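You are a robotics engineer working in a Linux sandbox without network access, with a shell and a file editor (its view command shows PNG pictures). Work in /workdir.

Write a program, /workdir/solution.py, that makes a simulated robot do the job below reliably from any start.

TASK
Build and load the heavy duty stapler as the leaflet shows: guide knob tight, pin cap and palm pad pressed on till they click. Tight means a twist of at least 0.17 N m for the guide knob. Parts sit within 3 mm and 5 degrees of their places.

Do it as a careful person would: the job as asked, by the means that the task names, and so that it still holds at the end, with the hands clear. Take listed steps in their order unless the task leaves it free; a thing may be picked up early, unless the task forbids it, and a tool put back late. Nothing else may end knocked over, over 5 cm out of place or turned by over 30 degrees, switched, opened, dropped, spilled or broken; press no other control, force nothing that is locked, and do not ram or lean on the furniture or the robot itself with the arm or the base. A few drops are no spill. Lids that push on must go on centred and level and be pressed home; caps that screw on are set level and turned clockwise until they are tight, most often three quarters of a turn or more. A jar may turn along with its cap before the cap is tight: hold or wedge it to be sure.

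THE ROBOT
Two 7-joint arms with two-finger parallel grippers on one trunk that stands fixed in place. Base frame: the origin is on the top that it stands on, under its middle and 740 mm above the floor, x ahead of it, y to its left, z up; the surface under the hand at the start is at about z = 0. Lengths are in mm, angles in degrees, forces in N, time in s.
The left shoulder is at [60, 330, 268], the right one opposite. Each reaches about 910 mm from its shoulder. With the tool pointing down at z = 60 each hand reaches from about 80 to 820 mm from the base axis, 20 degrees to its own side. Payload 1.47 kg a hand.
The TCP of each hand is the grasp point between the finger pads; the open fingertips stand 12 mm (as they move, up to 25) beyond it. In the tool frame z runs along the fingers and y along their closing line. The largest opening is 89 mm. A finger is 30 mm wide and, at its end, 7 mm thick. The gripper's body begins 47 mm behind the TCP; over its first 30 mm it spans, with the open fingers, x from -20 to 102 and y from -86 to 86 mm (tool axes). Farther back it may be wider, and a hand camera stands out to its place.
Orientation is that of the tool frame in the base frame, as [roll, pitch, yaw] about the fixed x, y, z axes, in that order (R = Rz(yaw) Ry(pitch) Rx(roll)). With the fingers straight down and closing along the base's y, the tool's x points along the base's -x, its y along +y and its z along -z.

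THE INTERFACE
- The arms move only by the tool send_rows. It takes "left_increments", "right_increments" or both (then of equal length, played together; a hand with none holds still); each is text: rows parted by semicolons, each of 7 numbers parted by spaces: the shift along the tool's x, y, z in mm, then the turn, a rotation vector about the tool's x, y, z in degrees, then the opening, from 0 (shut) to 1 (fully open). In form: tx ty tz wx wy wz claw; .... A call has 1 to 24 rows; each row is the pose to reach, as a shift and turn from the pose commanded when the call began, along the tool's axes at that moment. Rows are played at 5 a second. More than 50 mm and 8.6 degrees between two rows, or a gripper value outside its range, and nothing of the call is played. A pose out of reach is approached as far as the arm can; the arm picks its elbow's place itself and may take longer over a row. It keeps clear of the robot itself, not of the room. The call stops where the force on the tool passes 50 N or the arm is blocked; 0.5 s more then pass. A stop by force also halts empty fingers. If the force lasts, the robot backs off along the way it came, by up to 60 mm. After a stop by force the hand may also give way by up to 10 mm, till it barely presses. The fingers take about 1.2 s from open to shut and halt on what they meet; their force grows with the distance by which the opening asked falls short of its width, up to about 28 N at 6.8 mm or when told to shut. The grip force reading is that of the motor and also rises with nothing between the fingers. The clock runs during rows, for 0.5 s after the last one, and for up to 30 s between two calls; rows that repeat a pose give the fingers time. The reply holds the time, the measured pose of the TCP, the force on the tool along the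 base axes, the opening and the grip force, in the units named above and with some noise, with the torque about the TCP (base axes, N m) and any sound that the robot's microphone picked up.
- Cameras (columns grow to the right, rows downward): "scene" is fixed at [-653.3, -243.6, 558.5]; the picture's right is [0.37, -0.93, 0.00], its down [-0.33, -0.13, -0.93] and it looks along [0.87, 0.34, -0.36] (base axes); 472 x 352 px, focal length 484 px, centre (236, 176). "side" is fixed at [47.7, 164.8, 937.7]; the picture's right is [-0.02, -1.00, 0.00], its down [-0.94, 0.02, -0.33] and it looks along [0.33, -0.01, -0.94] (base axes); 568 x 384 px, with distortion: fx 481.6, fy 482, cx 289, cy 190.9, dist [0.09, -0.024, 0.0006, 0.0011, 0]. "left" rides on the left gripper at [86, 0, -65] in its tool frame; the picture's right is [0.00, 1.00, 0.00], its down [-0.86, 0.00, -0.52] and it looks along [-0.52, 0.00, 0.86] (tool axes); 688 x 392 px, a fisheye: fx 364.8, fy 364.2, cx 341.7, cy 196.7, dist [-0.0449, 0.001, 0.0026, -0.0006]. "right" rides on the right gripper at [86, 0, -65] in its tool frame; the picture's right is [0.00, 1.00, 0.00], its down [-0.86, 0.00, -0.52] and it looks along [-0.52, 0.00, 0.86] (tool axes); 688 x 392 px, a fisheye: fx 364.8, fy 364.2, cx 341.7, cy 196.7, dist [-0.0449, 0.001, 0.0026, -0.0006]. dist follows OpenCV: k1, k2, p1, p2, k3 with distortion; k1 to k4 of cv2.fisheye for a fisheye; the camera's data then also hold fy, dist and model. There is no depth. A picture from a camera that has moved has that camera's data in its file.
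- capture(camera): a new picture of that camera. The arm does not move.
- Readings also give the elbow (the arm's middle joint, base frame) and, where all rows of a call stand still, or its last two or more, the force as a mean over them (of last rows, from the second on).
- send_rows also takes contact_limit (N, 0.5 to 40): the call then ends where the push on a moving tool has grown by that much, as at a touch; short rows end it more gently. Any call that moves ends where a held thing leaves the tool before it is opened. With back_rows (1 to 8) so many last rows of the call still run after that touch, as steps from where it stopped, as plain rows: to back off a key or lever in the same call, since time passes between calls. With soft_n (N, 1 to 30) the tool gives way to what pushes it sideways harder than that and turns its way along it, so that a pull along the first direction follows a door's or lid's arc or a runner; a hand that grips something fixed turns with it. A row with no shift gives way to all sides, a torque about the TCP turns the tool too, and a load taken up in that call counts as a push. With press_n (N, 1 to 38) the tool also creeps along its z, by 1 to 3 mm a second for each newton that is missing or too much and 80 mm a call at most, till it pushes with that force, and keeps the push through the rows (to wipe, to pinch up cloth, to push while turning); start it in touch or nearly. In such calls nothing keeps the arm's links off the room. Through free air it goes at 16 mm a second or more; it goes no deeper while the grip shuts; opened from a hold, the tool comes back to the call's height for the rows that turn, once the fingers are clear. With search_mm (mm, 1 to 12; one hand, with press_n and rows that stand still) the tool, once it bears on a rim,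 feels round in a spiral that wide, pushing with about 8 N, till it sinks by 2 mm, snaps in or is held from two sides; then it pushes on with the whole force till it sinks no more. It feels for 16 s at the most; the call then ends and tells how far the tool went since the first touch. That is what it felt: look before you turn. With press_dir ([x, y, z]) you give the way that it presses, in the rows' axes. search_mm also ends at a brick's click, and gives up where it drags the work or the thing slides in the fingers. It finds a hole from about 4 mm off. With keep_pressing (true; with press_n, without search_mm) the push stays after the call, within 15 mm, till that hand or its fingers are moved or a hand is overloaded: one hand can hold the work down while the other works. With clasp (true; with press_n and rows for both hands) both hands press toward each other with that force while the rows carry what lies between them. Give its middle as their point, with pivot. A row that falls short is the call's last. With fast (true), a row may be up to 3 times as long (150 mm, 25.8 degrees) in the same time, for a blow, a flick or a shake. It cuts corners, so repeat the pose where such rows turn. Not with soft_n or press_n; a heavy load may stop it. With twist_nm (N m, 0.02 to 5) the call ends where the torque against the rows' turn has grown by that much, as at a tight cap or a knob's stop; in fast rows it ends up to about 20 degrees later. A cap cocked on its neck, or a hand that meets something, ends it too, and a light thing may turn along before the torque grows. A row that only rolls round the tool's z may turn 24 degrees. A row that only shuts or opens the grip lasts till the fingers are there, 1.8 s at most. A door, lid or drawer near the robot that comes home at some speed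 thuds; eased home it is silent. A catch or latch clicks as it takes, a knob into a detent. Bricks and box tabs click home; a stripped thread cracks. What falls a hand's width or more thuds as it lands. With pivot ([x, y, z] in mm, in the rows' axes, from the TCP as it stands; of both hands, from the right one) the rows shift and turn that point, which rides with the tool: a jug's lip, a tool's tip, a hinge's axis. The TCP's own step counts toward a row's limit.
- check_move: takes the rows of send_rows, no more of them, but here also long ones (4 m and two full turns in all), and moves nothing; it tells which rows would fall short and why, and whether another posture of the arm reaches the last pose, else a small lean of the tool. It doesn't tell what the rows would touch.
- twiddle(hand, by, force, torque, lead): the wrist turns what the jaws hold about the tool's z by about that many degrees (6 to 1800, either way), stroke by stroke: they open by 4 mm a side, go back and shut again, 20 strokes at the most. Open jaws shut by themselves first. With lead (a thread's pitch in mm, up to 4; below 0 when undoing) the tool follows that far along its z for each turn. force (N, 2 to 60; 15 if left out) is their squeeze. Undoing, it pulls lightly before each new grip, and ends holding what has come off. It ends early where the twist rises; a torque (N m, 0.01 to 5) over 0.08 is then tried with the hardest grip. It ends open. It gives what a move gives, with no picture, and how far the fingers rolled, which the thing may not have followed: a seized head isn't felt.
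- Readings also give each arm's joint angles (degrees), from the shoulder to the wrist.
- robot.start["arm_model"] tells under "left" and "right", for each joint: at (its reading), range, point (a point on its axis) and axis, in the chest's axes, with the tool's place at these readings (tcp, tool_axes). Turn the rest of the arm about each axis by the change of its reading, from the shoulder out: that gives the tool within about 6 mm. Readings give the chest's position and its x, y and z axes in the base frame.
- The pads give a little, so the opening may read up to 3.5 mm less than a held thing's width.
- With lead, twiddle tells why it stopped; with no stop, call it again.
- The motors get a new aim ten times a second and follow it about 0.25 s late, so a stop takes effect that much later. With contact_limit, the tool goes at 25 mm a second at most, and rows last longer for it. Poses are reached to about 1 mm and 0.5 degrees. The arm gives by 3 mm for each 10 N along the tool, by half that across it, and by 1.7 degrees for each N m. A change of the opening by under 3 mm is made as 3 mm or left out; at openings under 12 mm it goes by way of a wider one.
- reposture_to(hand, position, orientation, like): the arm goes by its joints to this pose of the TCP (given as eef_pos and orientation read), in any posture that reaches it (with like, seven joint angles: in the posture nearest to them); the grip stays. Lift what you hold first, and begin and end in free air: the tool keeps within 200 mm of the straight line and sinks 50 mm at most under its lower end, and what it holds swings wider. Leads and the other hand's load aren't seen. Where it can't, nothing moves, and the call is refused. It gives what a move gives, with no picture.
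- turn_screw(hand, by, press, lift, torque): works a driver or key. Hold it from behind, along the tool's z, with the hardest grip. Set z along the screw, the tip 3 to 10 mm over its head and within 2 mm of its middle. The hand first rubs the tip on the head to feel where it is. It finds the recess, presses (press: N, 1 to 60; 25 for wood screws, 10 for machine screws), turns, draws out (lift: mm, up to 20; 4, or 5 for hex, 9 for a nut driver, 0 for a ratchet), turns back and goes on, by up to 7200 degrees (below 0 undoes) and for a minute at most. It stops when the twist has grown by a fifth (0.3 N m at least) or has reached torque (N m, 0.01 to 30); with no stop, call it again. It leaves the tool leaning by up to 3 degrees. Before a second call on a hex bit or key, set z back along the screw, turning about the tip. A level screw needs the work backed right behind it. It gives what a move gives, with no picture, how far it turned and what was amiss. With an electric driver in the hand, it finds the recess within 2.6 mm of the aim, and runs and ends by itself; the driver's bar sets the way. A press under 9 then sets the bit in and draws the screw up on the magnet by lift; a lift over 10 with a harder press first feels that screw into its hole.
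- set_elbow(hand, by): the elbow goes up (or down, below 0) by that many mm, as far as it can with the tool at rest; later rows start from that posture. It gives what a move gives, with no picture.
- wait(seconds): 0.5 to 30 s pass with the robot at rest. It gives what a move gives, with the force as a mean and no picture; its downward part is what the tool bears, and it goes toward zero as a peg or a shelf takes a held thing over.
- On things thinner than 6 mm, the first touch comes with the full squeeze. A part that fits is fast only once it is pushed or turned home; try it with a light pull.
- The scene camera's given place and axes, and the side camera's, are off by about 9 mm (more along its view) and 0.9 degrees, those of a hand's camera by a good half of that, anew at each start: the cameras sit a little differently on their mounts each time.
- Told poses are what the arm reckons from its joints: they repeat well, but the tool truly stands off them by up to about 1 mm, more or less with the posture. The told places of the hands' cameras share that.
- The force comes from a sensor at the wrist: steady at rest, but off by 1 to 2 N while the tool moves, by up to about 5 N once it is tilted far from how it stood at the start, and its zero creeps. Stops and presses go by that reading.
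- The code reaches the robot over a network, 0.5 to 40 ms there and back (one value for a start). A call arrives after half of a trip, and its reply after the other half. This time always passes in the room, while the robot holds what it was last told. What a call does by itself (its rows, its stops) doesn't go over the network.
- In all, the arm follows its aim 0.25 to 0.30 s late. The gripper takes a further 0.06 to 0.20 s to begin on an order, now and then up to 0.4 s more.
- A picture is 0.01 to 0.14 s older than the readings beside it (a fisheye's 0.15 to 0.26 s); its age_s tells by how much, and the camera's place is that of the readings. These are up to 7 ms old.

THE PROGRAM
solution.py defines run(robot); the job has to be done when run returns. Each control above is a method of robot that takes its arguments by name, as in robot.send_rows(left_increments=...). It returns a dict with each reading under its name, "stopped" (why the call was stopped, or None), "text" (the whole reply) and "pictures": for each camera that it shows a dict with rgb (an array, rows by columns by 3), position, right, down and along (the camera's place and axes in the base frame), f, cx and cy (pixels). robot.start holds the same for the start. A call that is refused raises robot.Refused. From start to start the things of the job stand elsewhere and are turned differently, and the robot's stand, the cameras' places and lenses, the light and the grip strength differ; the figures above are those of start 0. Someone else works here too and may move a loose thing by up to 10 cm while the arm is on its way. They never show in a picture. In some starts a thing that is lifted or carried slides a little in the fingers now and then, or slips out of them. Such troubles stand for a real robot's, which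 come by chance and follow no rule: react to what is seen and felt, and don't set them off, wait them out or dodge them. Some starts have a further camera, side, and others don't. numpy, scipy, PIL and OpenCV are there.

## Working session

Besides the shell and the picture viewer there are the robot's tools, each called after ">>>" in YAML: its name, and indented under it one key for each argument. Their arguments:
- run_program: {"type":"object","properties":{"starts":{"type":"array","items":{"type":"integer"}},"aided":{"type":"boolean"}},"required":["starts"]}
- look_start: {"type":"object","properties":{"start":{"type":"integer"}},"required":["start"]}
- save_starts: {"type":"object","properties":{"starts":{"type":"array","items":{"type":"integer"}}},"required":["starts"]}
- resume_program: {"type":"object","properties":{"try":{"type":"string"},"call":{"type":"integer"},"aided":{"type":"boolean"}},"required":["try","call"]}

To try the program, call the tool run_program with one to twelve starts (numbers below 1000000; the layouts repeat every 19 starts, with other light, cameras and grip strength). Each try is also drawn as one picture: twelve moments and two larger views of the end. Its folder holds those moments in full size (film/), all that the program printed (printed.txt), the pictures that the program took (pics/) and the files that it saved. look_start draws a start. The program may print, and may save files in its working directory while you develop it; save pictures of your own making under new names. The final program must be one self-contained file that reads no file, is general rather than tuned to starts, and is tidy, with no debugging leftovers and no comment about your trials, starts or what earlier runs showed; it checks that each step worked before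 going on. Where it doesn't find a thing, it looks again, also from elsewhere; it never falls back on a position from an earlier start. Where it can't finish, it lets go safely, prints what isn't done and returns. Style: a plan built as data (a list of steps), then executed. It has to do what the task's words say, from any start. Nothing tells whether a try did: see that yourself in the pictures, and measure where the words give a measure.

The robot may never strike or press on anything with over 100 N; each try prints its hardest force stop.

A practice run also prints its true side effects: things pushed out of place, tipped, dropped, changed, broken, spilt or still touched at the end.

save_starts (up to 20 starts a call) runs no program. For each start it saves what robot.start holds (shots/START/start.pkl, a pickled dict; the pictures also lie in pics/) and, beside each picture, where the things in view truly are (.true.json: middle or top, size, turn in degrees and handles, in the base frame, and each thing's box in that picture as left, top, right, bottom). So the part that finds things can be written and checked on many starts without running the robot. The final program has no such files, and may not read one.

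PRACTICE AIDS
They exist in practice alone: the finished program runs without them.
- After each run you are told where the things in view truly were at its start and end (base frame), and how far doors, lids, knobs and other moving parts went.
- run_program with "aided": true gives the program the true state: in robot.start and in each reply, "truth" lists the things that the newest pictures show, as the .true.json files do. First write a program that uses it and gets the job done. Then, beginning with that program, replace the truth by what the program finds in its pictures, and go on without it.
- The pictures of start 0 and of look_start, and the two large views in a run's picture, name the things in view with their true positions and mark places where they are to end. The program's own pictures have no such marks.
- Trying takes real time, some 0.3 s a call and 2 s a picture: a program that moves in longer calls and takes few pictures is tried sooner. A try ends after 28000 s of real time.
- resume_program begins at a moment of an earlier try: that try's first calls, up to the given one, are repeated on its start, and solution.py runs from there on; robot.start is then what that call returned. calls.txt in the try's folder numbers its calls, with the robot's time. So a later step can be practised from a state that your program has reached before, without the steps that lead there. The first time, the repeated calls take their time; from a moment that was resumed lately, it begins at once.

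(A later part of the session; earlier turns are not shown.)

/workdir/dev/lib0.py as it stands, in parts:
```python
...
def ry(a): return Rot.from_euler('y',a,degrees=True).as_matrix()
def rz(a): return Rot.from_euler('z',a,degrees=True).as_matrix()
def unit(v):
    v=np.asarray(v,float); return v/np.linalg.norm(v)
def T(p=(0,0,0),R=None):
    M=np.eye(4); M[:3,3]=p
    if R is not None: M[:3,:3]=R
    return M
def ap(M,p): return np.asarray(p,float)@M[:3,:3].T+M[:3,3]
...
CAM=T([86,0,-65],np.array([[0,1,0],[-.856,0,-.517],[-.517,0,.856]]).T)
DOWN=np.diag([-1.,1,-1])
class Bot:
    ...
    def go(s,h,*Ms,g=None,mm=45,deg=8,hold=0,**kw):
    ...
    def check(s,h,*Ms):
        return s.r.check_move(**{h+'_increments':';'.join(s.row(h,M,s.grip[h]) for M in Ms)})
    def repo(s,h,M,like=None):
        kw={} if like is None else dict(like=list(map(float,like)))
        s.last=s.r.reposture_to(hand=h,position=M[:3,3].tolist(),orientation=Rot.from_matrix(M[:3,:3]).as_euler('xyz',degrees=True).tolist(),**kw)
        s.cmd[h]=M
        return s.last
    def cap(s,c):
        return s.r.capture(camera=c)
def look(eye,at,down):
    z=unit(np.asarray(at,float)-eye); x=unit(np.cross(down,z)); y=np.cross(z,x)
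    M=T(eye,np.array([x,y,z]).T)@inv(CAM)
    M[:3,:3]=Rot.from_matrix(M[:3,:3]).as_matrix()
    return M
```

View /workdir/runs/002_start0/film.png

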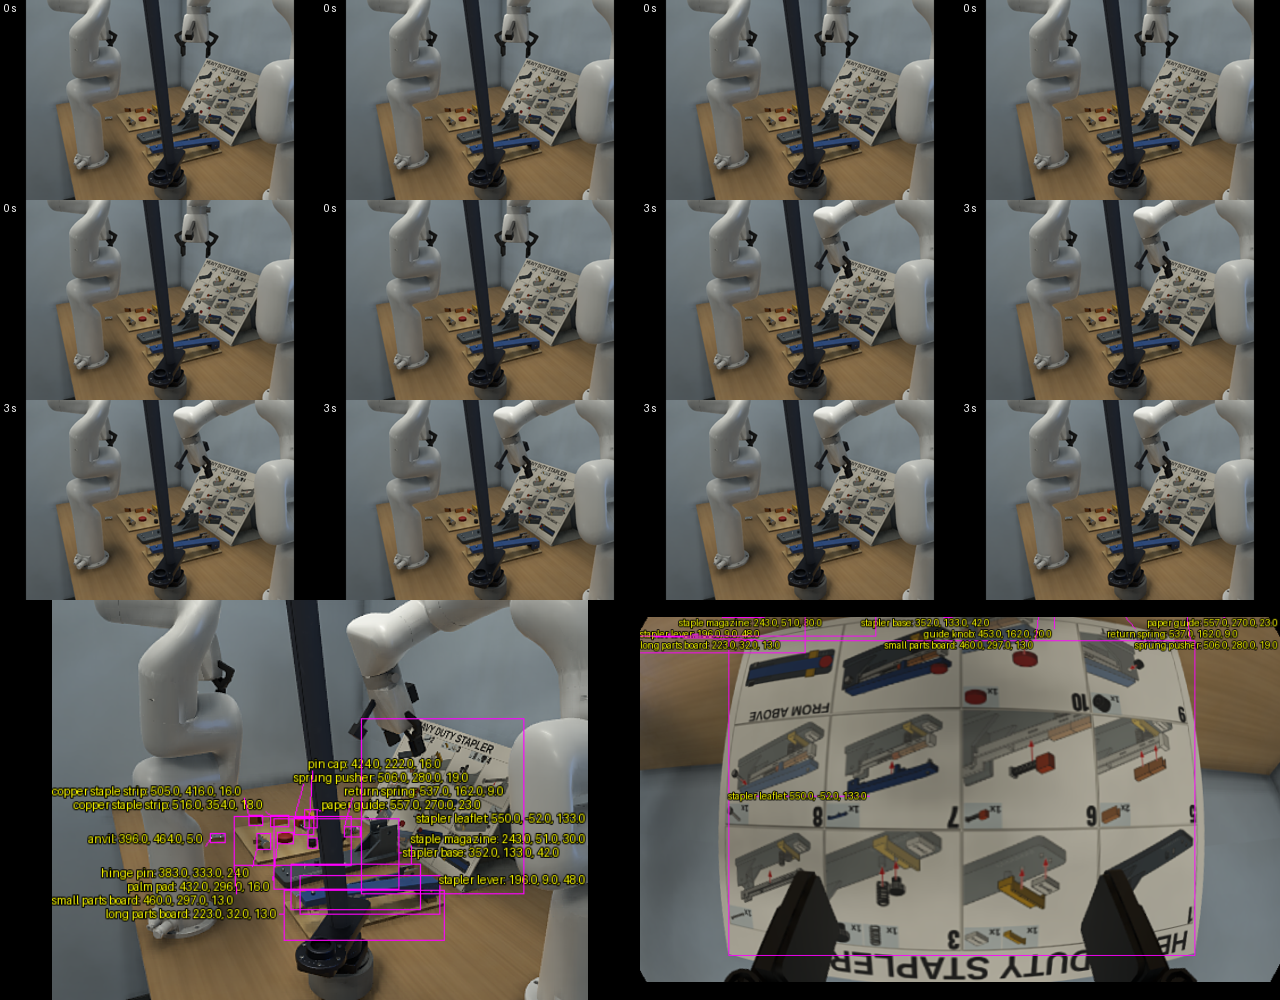

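```bash
cd /workdir && cat > dev/e1.py <<'E'
def run(robot):
    b=Bot(robot)
    L=T([550,-52,133],rz(-134))
    n=unit([0,-265,193]); up=unit([0,193,265])
    views=[(0,0,330)]
    for j,v in enumerate((75,-15,-95)):
        for u in (-150,-50,50,150)[::1 if j%2==0 else -1]: views.append((u,v,142))
    views.append((0,0,330))
    for (u,v,d) in views:
        at=ap(L,np.array([u,0,0])+up*v); eye=at+L[:3,:3]@n*d
        M=look(eye,at,L[:3,:3]@up)
        r=b.go('right',M,hold=2)
        r=b.cap('right')
    print(os.path.exists('/workdir/dev/e1.py'))
E
cat dev/lib0.py dev/e1.py > solution.py
```

```text
(no output)
```

>>> run_program:
  starts: [0]

```text
start 0: the program ran to its end; ended at 26 s after 28 calls; force stops 0; side effects: none; picture: runs/003_start0/film.png
truly, at the start (base frame, mm): stapler base middle [352.0, 133.0, 42.0], turned -131.0 degrees; anvil middle [396.0, 464.0, 5.0], turned -57.0 degrees; paper guide middle [557.0, 270.0, 23.0], turned -135.0 degrees; return spring middle [537.0, 162.0, 9.0], turned -134.0 degrees; staple magazine middle [243.0, 51.0, 30.0], turned -135.0 degrees; copper staple strip middle [516.0, 354.0, 18.0], turned -135.0 degrees; copper staple strip middle [505.0, 416.0, 16.0], turned -33.0 degrees; sprung pusher middle [506.0, 280.0, 19.0], turned 144.0 degrees; stapler lever middle [196.0, 9.0, 48.0], turned -135.0 degrees; hinge pin middle [383.0, 333.0, 24.0], turned -45.0 degrees; guide knob middle [453.0, 162.0, 20.0], turned 78.0 degrees; pin cap middle [424.0, 222.0, 16.0], turned -135.0 degrees; palm pad middle [432.0, 296.0, 16.0], turned 84.0 degrees; stapler leaflet middle [550.0, -52.0, 133.0], turned -134.0 degrees; long parts board middle [223.0, 32.0, 13.0], turned -135.0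 degrees; small parts board middle [460.0, 297.0, 13.0], turned -135.0 degrees
truly, at the end (base frame, mm): stapler base middle [352.0, 133.0, 42.0], turned -131.0 degrees; anvil middle [396.0, 464.0, 5.0], turned -57.0 degrees; paper guide middle [557.0, 270.0, 23.0], turned -135.0 degrees; return spring middle [537.0, 162.0, 9.0], turned -134.0 degrees; staple magazine middle [243.0, 51.0, 30.0], turned -135.0 degrees; copper staple strip middle [516.0, 354.0, 18.0], turned -135.0 degrees; copper staple strip middle [505.0, 416.0, 16.0], turned -33.0 degrees; sprung pusher middle [506.0, 280.0, 19.0], turned 144.0 degrees; stapler lever middle [196.0, 9.0, 48.0], turned -135.0 degrees; hinge pin middle [383.0, 333.0, 24.0], turned -45.0 degrees; guide knob middle [453.0, 162.0, 20.0], turned 78.0 degrees; pin cap middle [424.0, 222.0, 16.0], turned -135.0 degrees; palm pad middle [432.0, 296.0, 16.0], turned 84.0 degrees; stapler leaflet middle [555.0, -57.0, 133.0], turned -135.0 degrees; long parts board middle [223.0, 32.0, 13.0], turned -135.0 degrees; small parts board middle [460.0, 297.0, 13.0], turned -135.0 degrees
True
```

```bash
cd /workdir && cat > dev/vis.py <<'E'
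import json,glob,numpy as np,cv2,sys
sys.path.insert(0,'/workdir/dev')
from lib0 import *
def load(f):
    f=f.replace('.png','').replace('.json','')
    c=json.load(open(f+'.json')); c={k:(np.array(v) if isinstance(v,list) else v) for k,v in c.items()}
    c['rgb']=cv2.imread(f+'.png')[:,:,::-1].copy(); return c
def project(c,P):
    q=(np.asarray(P,float)-c['position'])@np.array([c['right'],c['down'],c['along']]).T
    r=np.hypot(q[...,0],q[...,1])+1e-9; th=np.arctan2(r,q[...,2]); k=c['dist']; t2=th*th
    d=th*(1+t2*(k[0]+t2*(k[1]+t2*(k[2]+t2*k[3]))))/r
    return np.stack([c['cx']+c['f']*d*q[...,0],c['cy']+c['fy']*d*q[...,1]],-1)
def plane(c,o,ex,ey,w,h,s):
    u,v=np.meshgrid((np.arange(int(w*s))+.5)/s-w/2,(np.arange(int(h*s))+.5)/s-h/2)
    p=project(c,o+u[...,None]*ex+v[...,None]*ey).astype(np.float32)-.5
    return cv2.remap(c['rgb'],p[...,0],p[...,1],cv2.INTER_CUBIC)
def save(f,im,gain=1): cv2.imwrite('/workdir/pics/'+f,np.clip(im[:,:,::-1].astype(float)*gain,0,255).astype(np.uint8))
E
python3 - <<'E'
import sys; sys.path.insert(0,'dev')
from vis import *
fs=sorted(glob.glob('runs/003_start0/pics/*right.png'))[1:]
L=T([550,-52,133],rz(-134)); n=L[:3,:3]@unit([0,-265,193]); up=L[:3,:3]@unit([0,193,265])
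ims=[]
for f in fs[1:13]:
    c=load(f); o=c['position']+c['along']*142
    ims.append(plane(c,o,L[:3,0],-up,125,110,6))
ims=ims[:4]+ims[4:8][::-1]+ims[8:]
for i in range(3): save(f'leaf{i}.png',np.vstack([np.hstack(ims[4*i:4*i+2]),np.hstack(ims[4*i+2:4*i+4])]),1.5)
c=load(fs[0]); save('leafall.png',plane(c,L[:3,3],L[:3,0],-up,440,350,3),1.4)
E
```

```text
(no output)
```

View /workdir/pics/leafall.png

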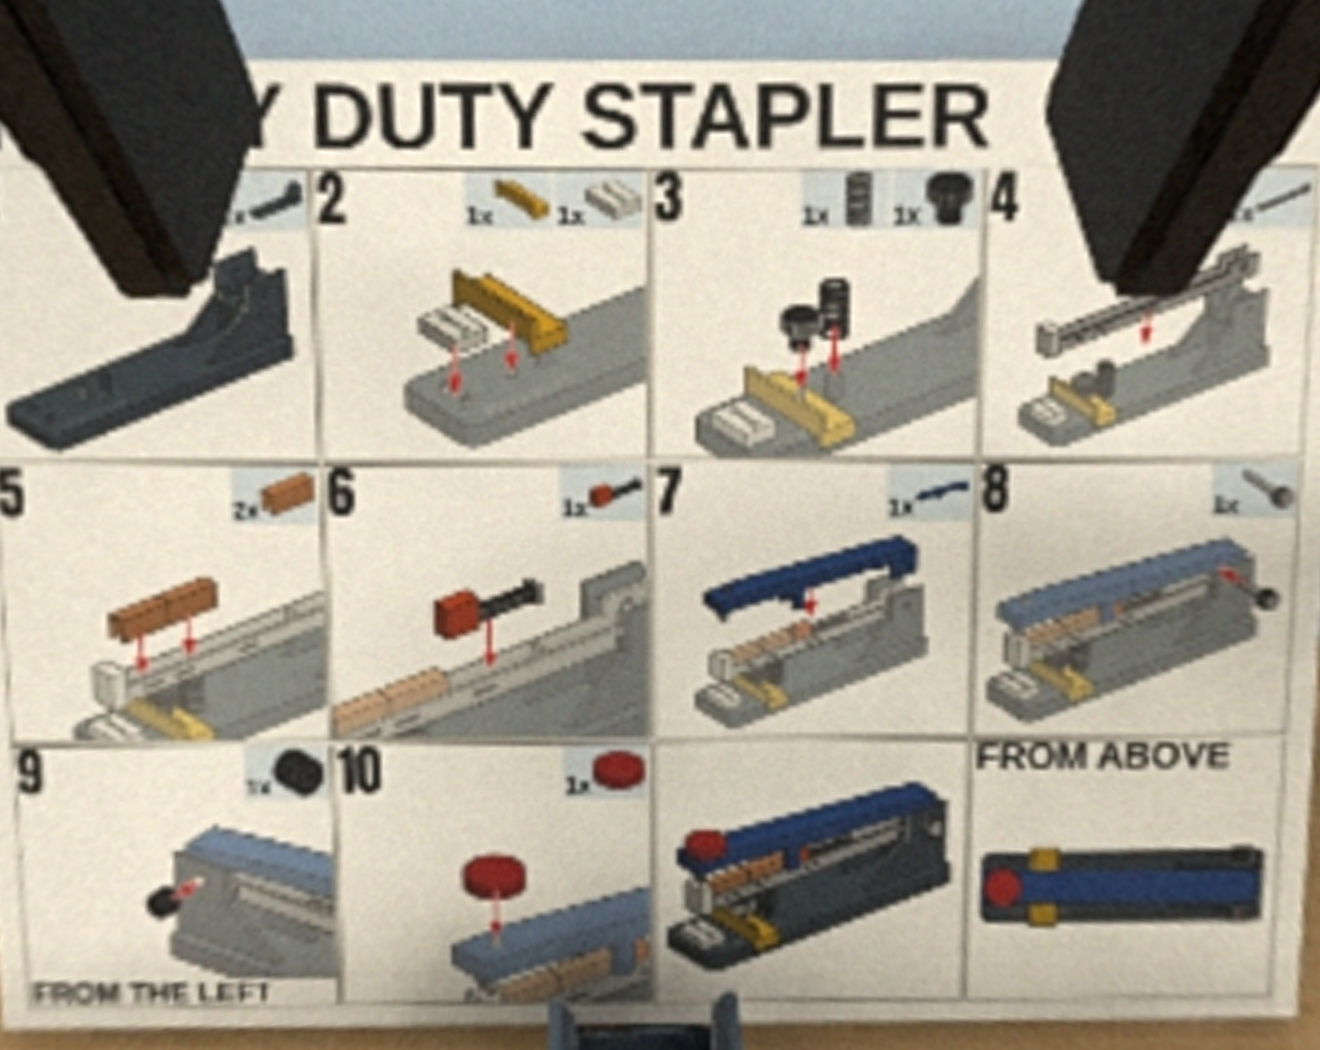

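View /workdir/pics/leaf0.png

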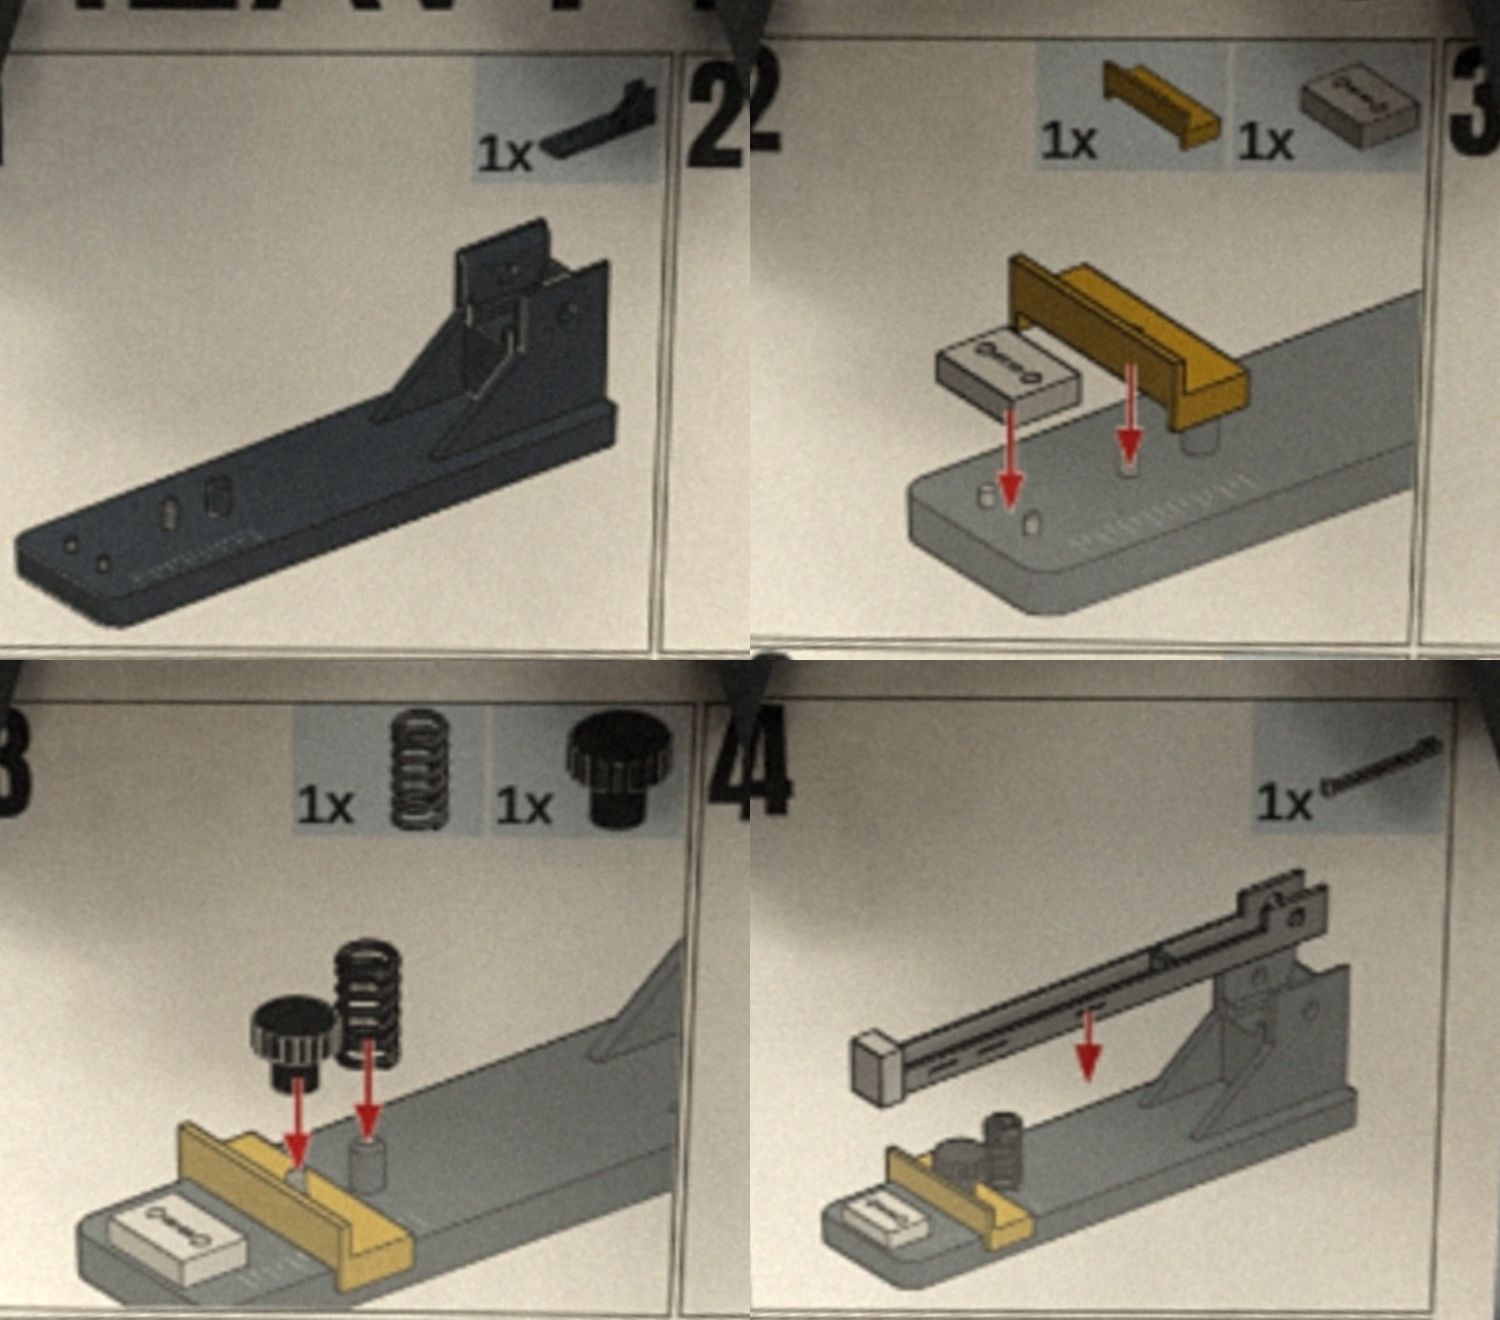

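View /workdir/pics/leaf1.png

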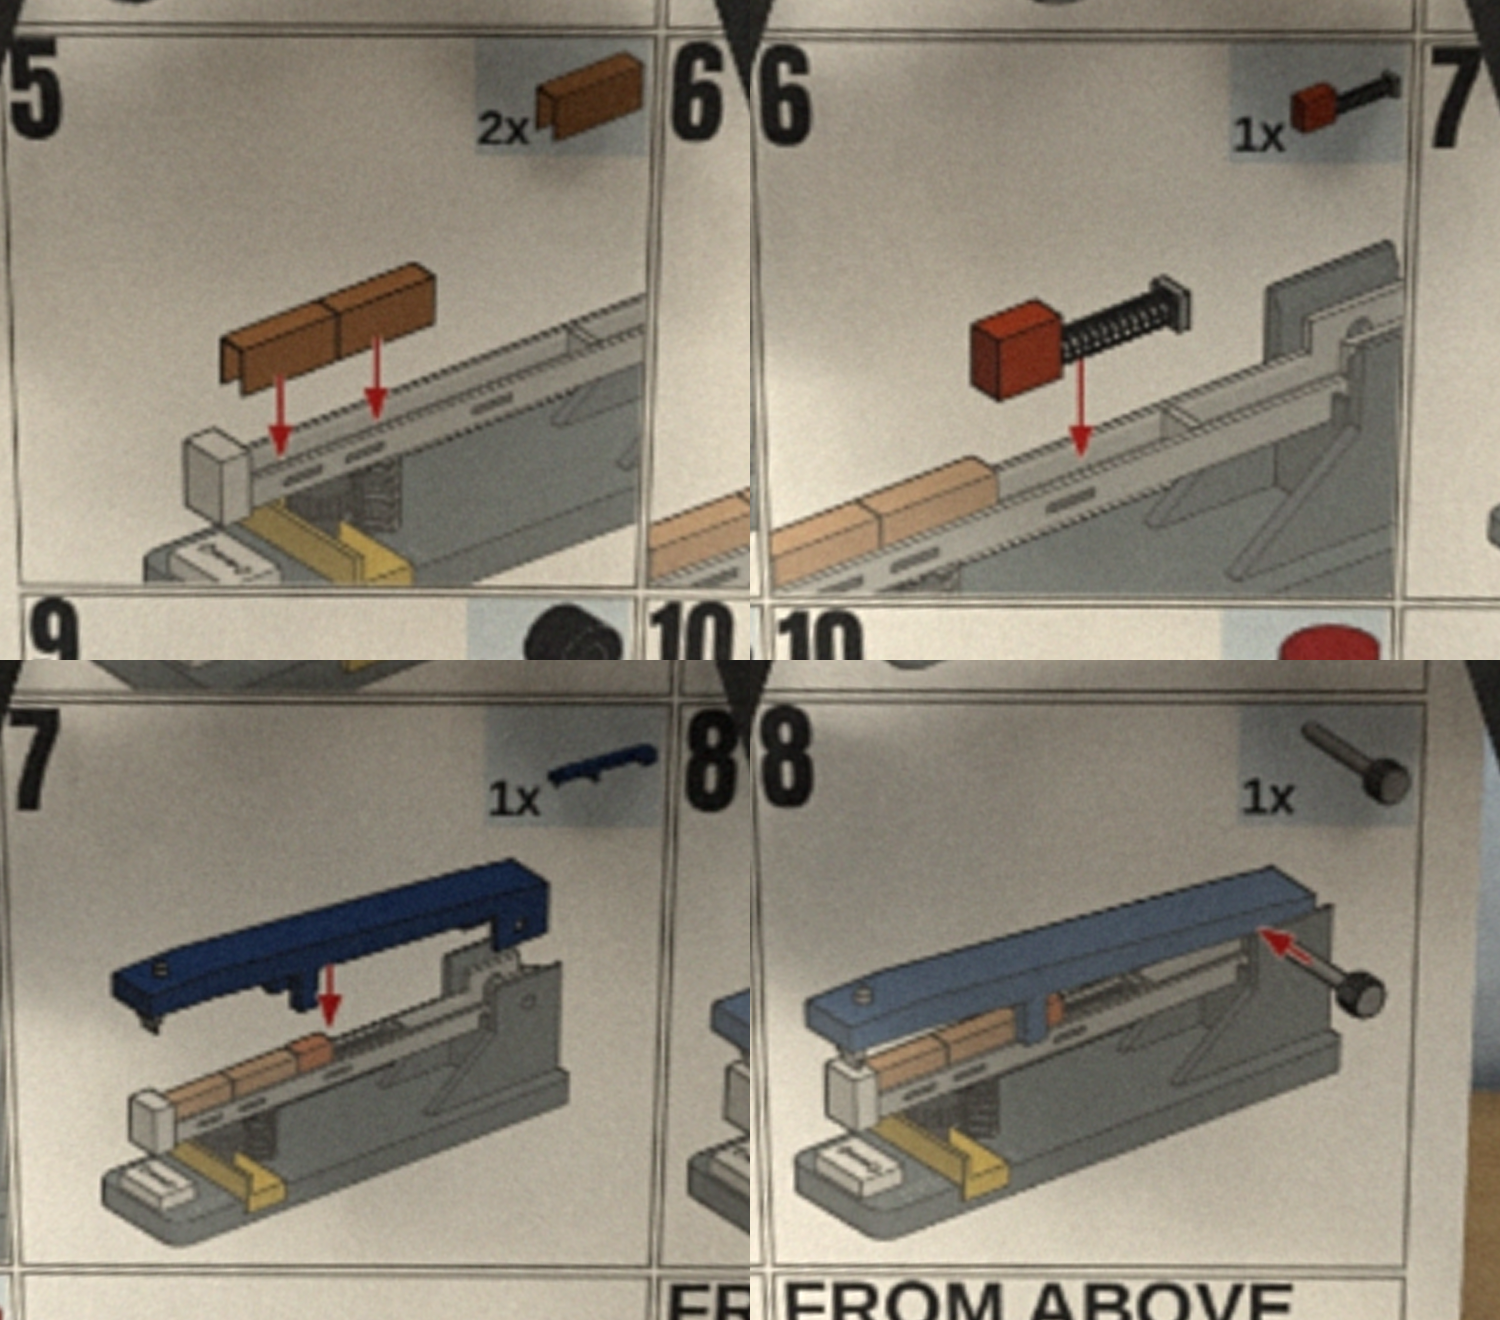

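View /workdir/pics/leaf2.png

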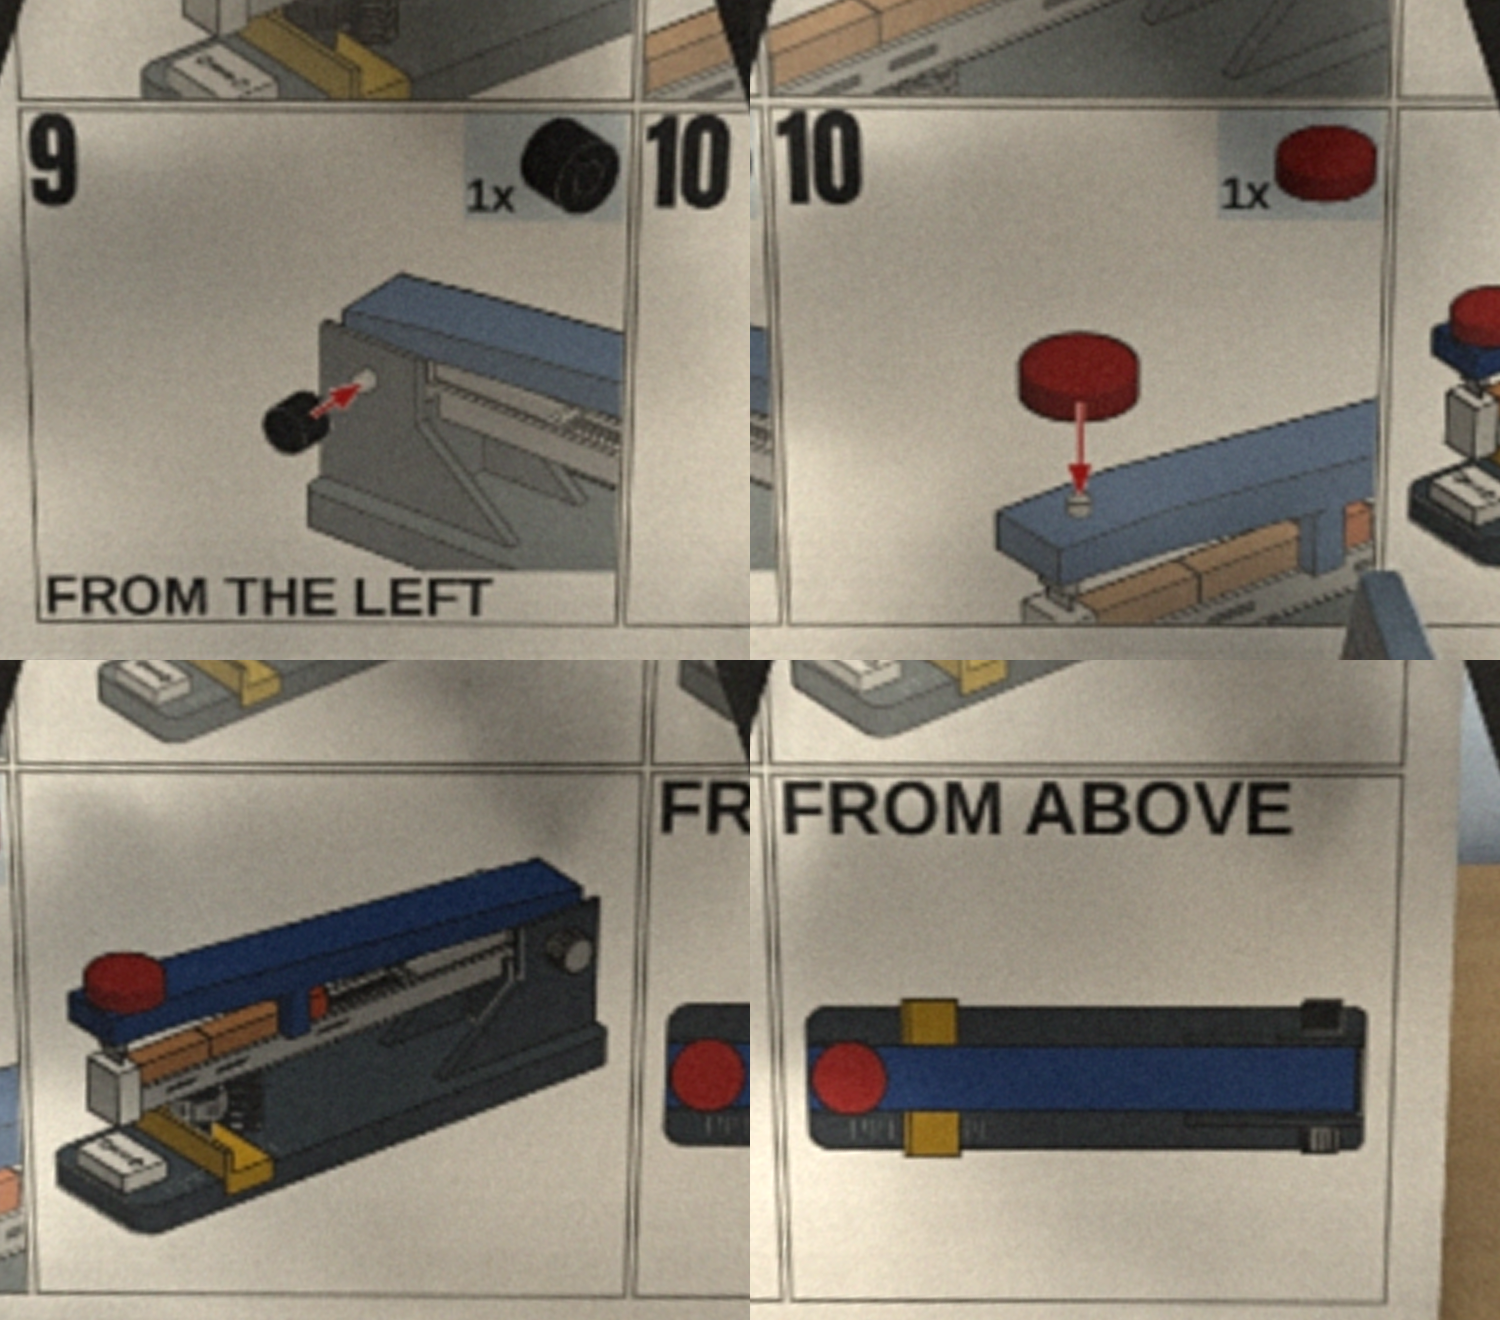

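```bash
cd /workdir && python3 - <<'E'
import sys; sys.path.insert(0,'dev')
from vis import *
ims=[]
for s in range(19):
    st=pickle.load(open(f'shots/{s}/start.pkl','rb'))
    p=st['pictures']
    print(s,list(p),[(p[c]['f'],p[c]['fy'],p[c]['cx'],p[c]['cy'],p[c]['dist'].tolist()) for c in('left','right')])
    ims.append(p['left']['rgb'][:300,:400])
ims.append(ims[0]*0)
save('m.png',np.vstack([np.hstack(ims[i*4:i*4+4]) for i in range(5)]))
E
```

```text
0 ['scene', 'right', 'left', 'side'] [(364.8, 364.2, 341.7, 196.7, [-0.0449, 0.001, 0.0026, -0.0006]), (364.8, 364.2, 341.7, 196.7, [-0.0449, 0.001, 0.0026, -0.0006])]
1 ['scene', 'right', 'left', 'side'] [(364.8, 364.2, 341.7, 196.7, [-0.0449, 0.001, 0.0026, -0.0006]), (364.8, 364.2, 341.7, 196.7, [-0.0449, 0.001, 0.0026, -0.0006])]
2 ['scene', 'right', 'left', 'side'] [(364.8, 364.2, 341.7, 196.7, [-0.0449, 0.001, 0.0026, -0.0006]), (364.8, 364.2, 341.7, 196.7, [-0.0449, 0.001, 0.0026, -0.0006])]
3 ['scene', 'right', 'left', 'side'] [(364.8, 364.2, 341.7, 196.7, [-0.0449, 0.001, 0.0026, -0.0006]), (364.8, 364.2, 341.7, 196.7, [-0.0449, 0.001, 0.0026, -0.0006])]
4 ['scene', 'right', 'left', 'side'] [(364.8, 364.2, 341.7, 196.7, [-0.0449, 0.001, 0.0026, -0.0006]), (364.8, 364.2, 341.7, 196.7, [-0.0449, 0.001, 0.0026, -0.0006])]
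5 ['scene', 'right', 'left', 'side'] [(364.8, 364.2, 341.7, 196.7, [-0.0449, 0.001, 0.0026, -0.0006]), (364.8, 364.2, 341.7, 196.7, [-0.0449, 0.001, 0.0026, -0.0006])]
6 ['scene', 'right', 'left', 'side'] [(364.8, 364.2, 341.7, 196.7, [-0.0449, 0.001, 0.0026, -0.0006]), (364.8, 364.2, 341.7, 196.7, [-0.0449, 0.001, 0.0026, -0.0006])]
7 ['scene', 'right', 'left', 'side'] [(364.8, 364.2, 341.7, 196.7, [-0.0449, 0.001, 0.0026, -0.0006]), (364.8, 364.2, 341.7, 196.7, [-0.0449, 0.001, 0.0026, -0.0006])]
8 ['scene', 'right', 'left', 'side'] [(364.8, 364.2, 341.7, 196.7, [-0.0449, 0.001, 0.0026, -0.0006]), (364.8, 364.2, 341.7, 196.7, [-0.0449, 0.001, 0.0026, -0.0006])]
9 ['scene', 'right', 'left', 'side'] [(364.8, 364.2, 341.7, 196.7, [-0.0449, 0.001, 0.0026, -0.0006]), (364.8, 364.2, 341.7, 196.7, [-0.0449, 0.001, 0.0026, -0.0006])]
10 ['scene', 'right', 'left', 'side'] [(364.8, 364.2, 341.7, 196.7, [-0.0449, 0.001, 0.0026, -0.0006]), (364.8, 364.2, 341.7, 196.7, [-0.0449, 0.001, 0.0026, -0.0006])]
11 ['scene', 'right', 'left', 'side'] [(364.8, 364.2, 341.7, 196.7, [-0.0449, 0.001, 0.0026, -0.0006]), (364.8, 364.2, 341.7, 196.7, [-0.0449, 0.001, 0.0026, -0.0006])]
12 ['scene', 'right', 'left', 'side'] [(364.8, 364.2, 341.7, 196.7, [-0.0449, 0.001, 0.0026, -0.0006]), (364.8, 364.2, 341.7, 196.7, [-0.0449, 0.001, 0.0026, -0.0006])]
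13 ['scene', 'right', 'left', 'side'] [(364.8, 364.2, 341.7, 196.7, [-0.0449, 0.001, 0.0026, -0.0006]), (364.8, 364.2, 341.7, 196.7, [-0.0449, 0.001, 0.0026, -0.0006])]
14 ['scene', 'right', 'left', 'side'] [(364.8, 364.2, 341.7, 196.7, [-0.0449, 0.001, 0.0026, -0.0006]), (364.8, 364.2, 341.7, 196.7, [-0.0449, 0.001, 0.0026, -0.0006])]
15 ['scene', 'right', 'left', 'side'] [(364.8, 364.2, 341.7, 196.7, [-0.0449, 0.001, 0.0026, -0.0006]), (364.8, 364.2, 341.7, 196.7, [-0.0449, 0.001, 0.0026, -0.0006])]
16 ['scene', 'right', 'left', 'side'] [(364.8, 364.2, 341.7, 196.7, [-0.0449, 0.001, 0.0026, -0.0006]), (364.8, 364.2, 341.7, 196.7, [-0.0449, 0.001, 0.0026, -0.0006])]
17 ['scene', 'right', 'left', 'side'] [(364.8, 364.2, 341.7, 196.7, [-0.0449, 0.001, 0.0026, -0.0006]), (364.8, 364.2, 341.7, 196.7, [-0.0449, 0.001, 0.0026, -0.0006])]
18 ['scene', 'right', 'left', 'side'] [(364.8, 364.2, 341.7, 196.7, [-0.0449, 0.001, 0.0026, -0.0006]), (364.8, 364.2, 341.7, 196.7, [-0.0449, 0.001, 0.0026, -0.0006])]
```

View /workdir/pics/m.png

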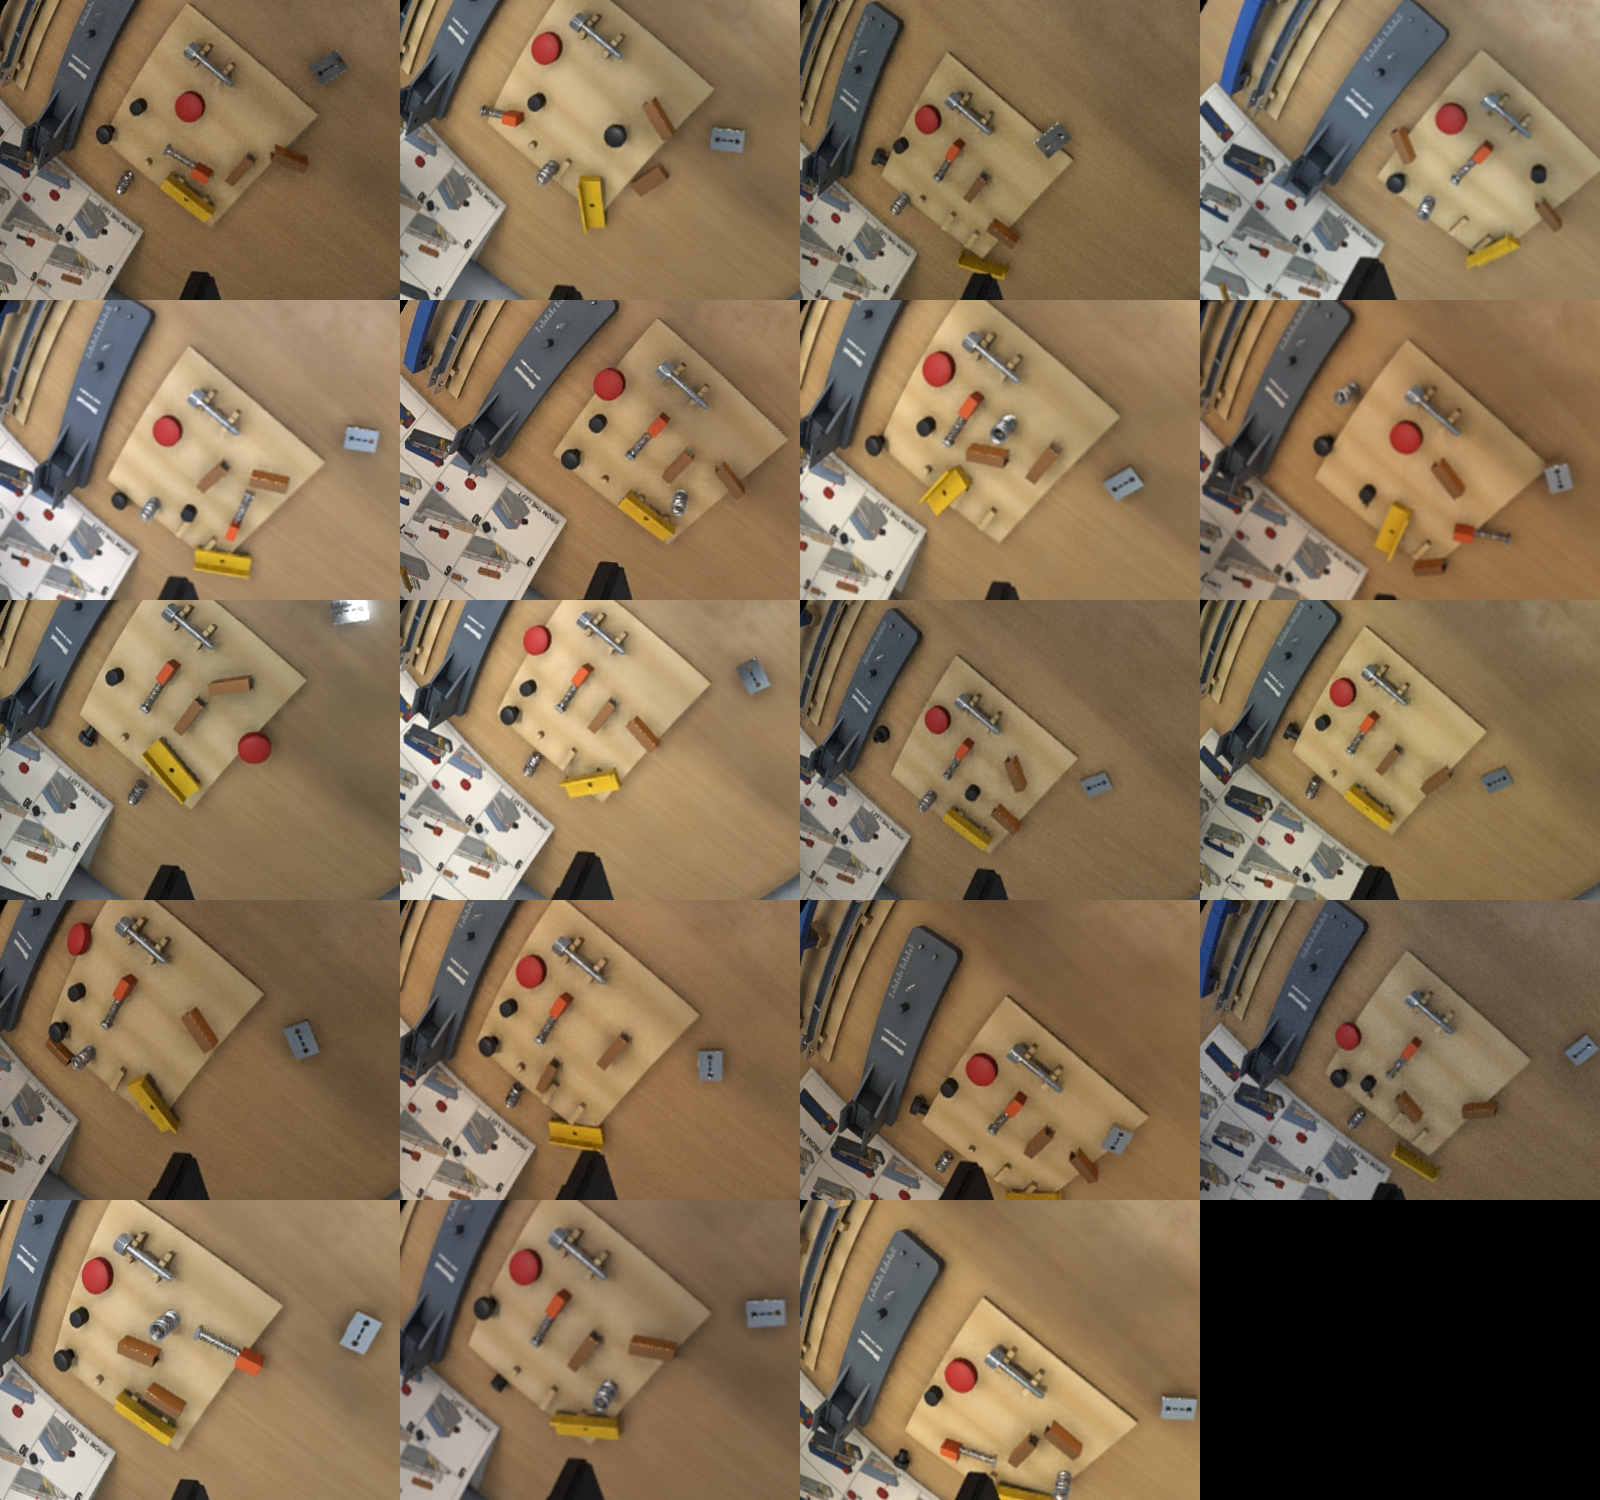

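>>> save_starts:
  starts: [19,20,21,22,1023,2024,30025,40026,500027,600028,129,230,331,432,533,634,735,836,937,999999]

```text
shots/19: start.pkl, pics/000_scene.true.json, pics/000_right.true.json, pics/000_left.true.json, pics/000_side.true.json
shots/20: start.pkl, pics/000_scene.true.json, pics/000_right.true.json, pics/000_left.true.json, pics/000_side.true.json
shots/21: start.pkl, pics/000_scene.true.json, pics/000_right.true.json, pics/000_left.true.json, pics/000_side.true.json
start 22: the simulator could not run this start; take another
shots/1023: start.pkl, pics/000_scene.true.json, pics/000_right.true.json, pics/000_left.true.json, pics/000_side.true.json
shots/2024: start.pkl, pics/000_scene.true.json, pics/000_right.true.json, pics/000_left.true.json, pics/000_side.true.json
shots/30025: start.pkl, pics/000_scene.true.json, pics/000_right.true.json, pics/000_left.true.json, pics/000_side.true.json
shots/40026: start.pkl, pics/000_scene.true.json, pics/000_right.true.json, pics/000_left.true.json, pics/000_side.true.json
shots/500027: start.pkl, pics/000_scene.true.json, pics/000_right.true.json, pics/000_left.true.json, pics/000_side.true.json
shots/600028: start.pkl, pics/000_scene.true.json, pics/000_right.true.json, pics/000_left.true.json, pics/000_side.true.json
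shots/129: start.pkl, pics/000_scene.true.json, pics/000_right.true.json, pics/000_left.true.json, pics/000_side.true.json
shots/230: start.pkl, pics/000_scene.true.json, pics/000_right.true.json, pics/000_left.true.json, pics/000_side.true.json
shots/331: start.pkl, pics/000_scene.true.json, pics/000_right.true.json, pics/000_left.true.json, pics/000_side.true.json
shots/432: start.pkl, pics/000_scene.true.json, pics/000_right.true.json, pics/000_left.true.json, pics/000_side.true.json
shots/533: start.pkl, pics/000_scene.true.json, pics/000_right.true.json, pics/000_left.true.json, pics/000_side.true.json
shots/634: start.pkl, pics/000_scene.true.json, pics/000_right.true.json, pics/000_left.true.json, pics/000_side.true.json
shots/735: start.pkl, pics/000_scene.true.json, pics/000_right.true.json, pics/000_left.true.json, pics/000_side.true.json
shots/836: start.pkl, pics/000_scene.true.json, pics/000_right.true.json, pics/000_left.true.json, pics/000_side.true.json
shots/937: start.pkl, pics/000_scene.true.json, pics/000_right.true.json, pics/000_left.true.json, pics/000_side.true.json
start 999999: the simulator could not run this start; take another
```

```bash
cd /workdir && python3 - <<'E'
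import json,glob,pickle,os
def things(s):
    T={}
    for f in glob.glob(f'shots/{s}/pics/*.true.json'):
        for t in json.load(open(f))['things']:
            T[(t['name'],tuple(t['centre']),t['yaw'],t['tilt'],tuple(t['size']))]=t
    return set(T)
for s in sorted(map(int,os.listdir('shots'))):
    if s<19: continue
    st=pickle.load(open(f'shots/{s}/start.pkl','rb'));p=st['pictures']
    print(s,s%19,len(things(s)-things(s%19)),st['left_eef_pos'],st['right_eef_pos'],list(p),p['left']['f'],p['left']['rgb'].shape)
E
cat > dev/e2.py <<'E'
def run(robot):
    b=Bot(robot)
    log=[]
    def shot(h,at,d,az,el):
        # camera looks at 'at'; image-down points along azimuth az; el = tilt of the tool
        R=rz(az)@ry(el)@DOWN
        C=T([0,0,0],R)@CAM
        M=T(np.asarray(at)-C[:3,2]*d-C[:3,3],R)
        t=b.check(h,M)['text']
        if 'every row' not in t: print('skip',at,az,el,t[:100]); return
        r=b.go(h,M,hold=2); b.cap(h); log.append({k:v for k,v in r.items() if k not in('pictures','text')})
    B=T([352,133,0],rz(-131))
    b.go('right',T([380,-300,420],DOWN))
    for az in (0,45,90,45,-45,-90,-135,-180,-90):
        shot('left',[400,240,0],330,az,20)
    for y in (-90,0,90):
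        for az in (-131,-86,-41,4,49)[::1 if y!=0 else -1]:
            shot('left',ap(B,[0,y,30 if y<50 else 60]),190 if y<50 else 170,az,10 if az!=-41 else 30)
    for at in ([396,464,5],[510,380,15],[540,275,15],[500,165,15],[425,255,15],[383,333,20]):
        for az in (45,0,-45,-135,-45):
            shot('left',at,165,az,25)
    pickle.dump(log,open('log.pkl','wb'))
E
cat dev/lib0.py dev/e2.py > solution.py
```

```text
19 0 1 [186.2, 710.5, 311.1] [461.9, 1.1, 295.4] ['scene', 'right', 'left', 'side'] 364.8 (392, 688, 3)
20 1 0 [378.8, 511.1, 329.8] [462.6, 10.9, 302.6] ['scene', 'right', 'left', 'side'] 364.8 (392, 688, 3)
21 2 0 [413.5, 457.6, 310.2] [386.5, 62.8, 305.8] ['scene', 'right', 'left', 'side'] 364.8 (392, 688, 3)
129 15 0 [393.1, 434.0, 344.8] [462.2, 29.7, 343.3] ['scene', 'right', 'left', 'side'] 364.8 (392, 688, 3)
230 2 0 [370.3, 550.7, 358.0] [462.6, 7.3, 314.4] ['scene', 'right', 'left', 'side'] 364.8 (392, 688, 3)
331 8 0 [380.6, 515.7, 293.2] [388.4, 49.8, 281.2] ['scene', 'right', 'left', 'side'] 364.8 (392, 688, 3)
432 14 0 [374.4, 519.6, 323.7] [518.8, 34.1, 266.0] ['scene', 'right', 'left', 'side'] 364.8 (392, 688, 3)
533 1 0 [333.2, 512.9, 282.9] [385.5, 68.1, 342.3] ['scene', 'right', 'left', 'side'] 364.8 (392, 688, 3)
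634 7 0 [379.5, 525.3, 338.2] [390.0, 34.4, 278.9] ['scene', 'right', 'left', 'side'] 364.8 (392, 688, 3)
735 13 0 [406.2, 495.5, 275.4] [463.0, 4.7, 341.7] ['scene', 'right', 'left', 'side'] 364.8 (392, 688, 3)
836 0 0 [422.9, 481.7, 253.3] [462.8, 8.3, 327.2] ['scene', 'right', 'left', 'side'] 364.8 (392, 688, 3)
937 6 0 [383.6, 513.9, 341.7] [384.7, 74.3, 309.5] ['scene', 'right', 'left', 'side'] 364.8 (392, 688, 3)
1023 16 0 [374.3, 542.9, 311.9] [384.9, 73.0, 338.3] ['scene', 'right', 'left', 'side'] 364.8 (392, 688, 3)
2024 10 0 [382.6, 514.0, 319.3] [498.4, 24.7, 267.6] ['scene', 'right', 'left', 'side'] 364.8 (392, 688, 3)
30025 5 0 [373.4, 468.8, 309.4] [454.9, 84.0, 252.0] ['scene', 'right', 'left', 'side'] 364.8 (392, 688, 3)
40026 12 0 [356.8, 491.0, 358.5] [461.4, 32.3, 320.2] ['scene', 'right', 'left', 'side'] 364.8 (392, 688, 3)
500027 4 0 [423.2, 485.0, 275.6] [387.1, 60.4, 316.3] ['scene', 'right', 'left', 'side'] 364.8 (392, 688, 3)
600028 8 0 [402.8, 498.5, 303.0] [387.6, 55.0, 338.9] ['scene', 'right', 'left', 'side'] 364.8 (392, 688, 3)
```

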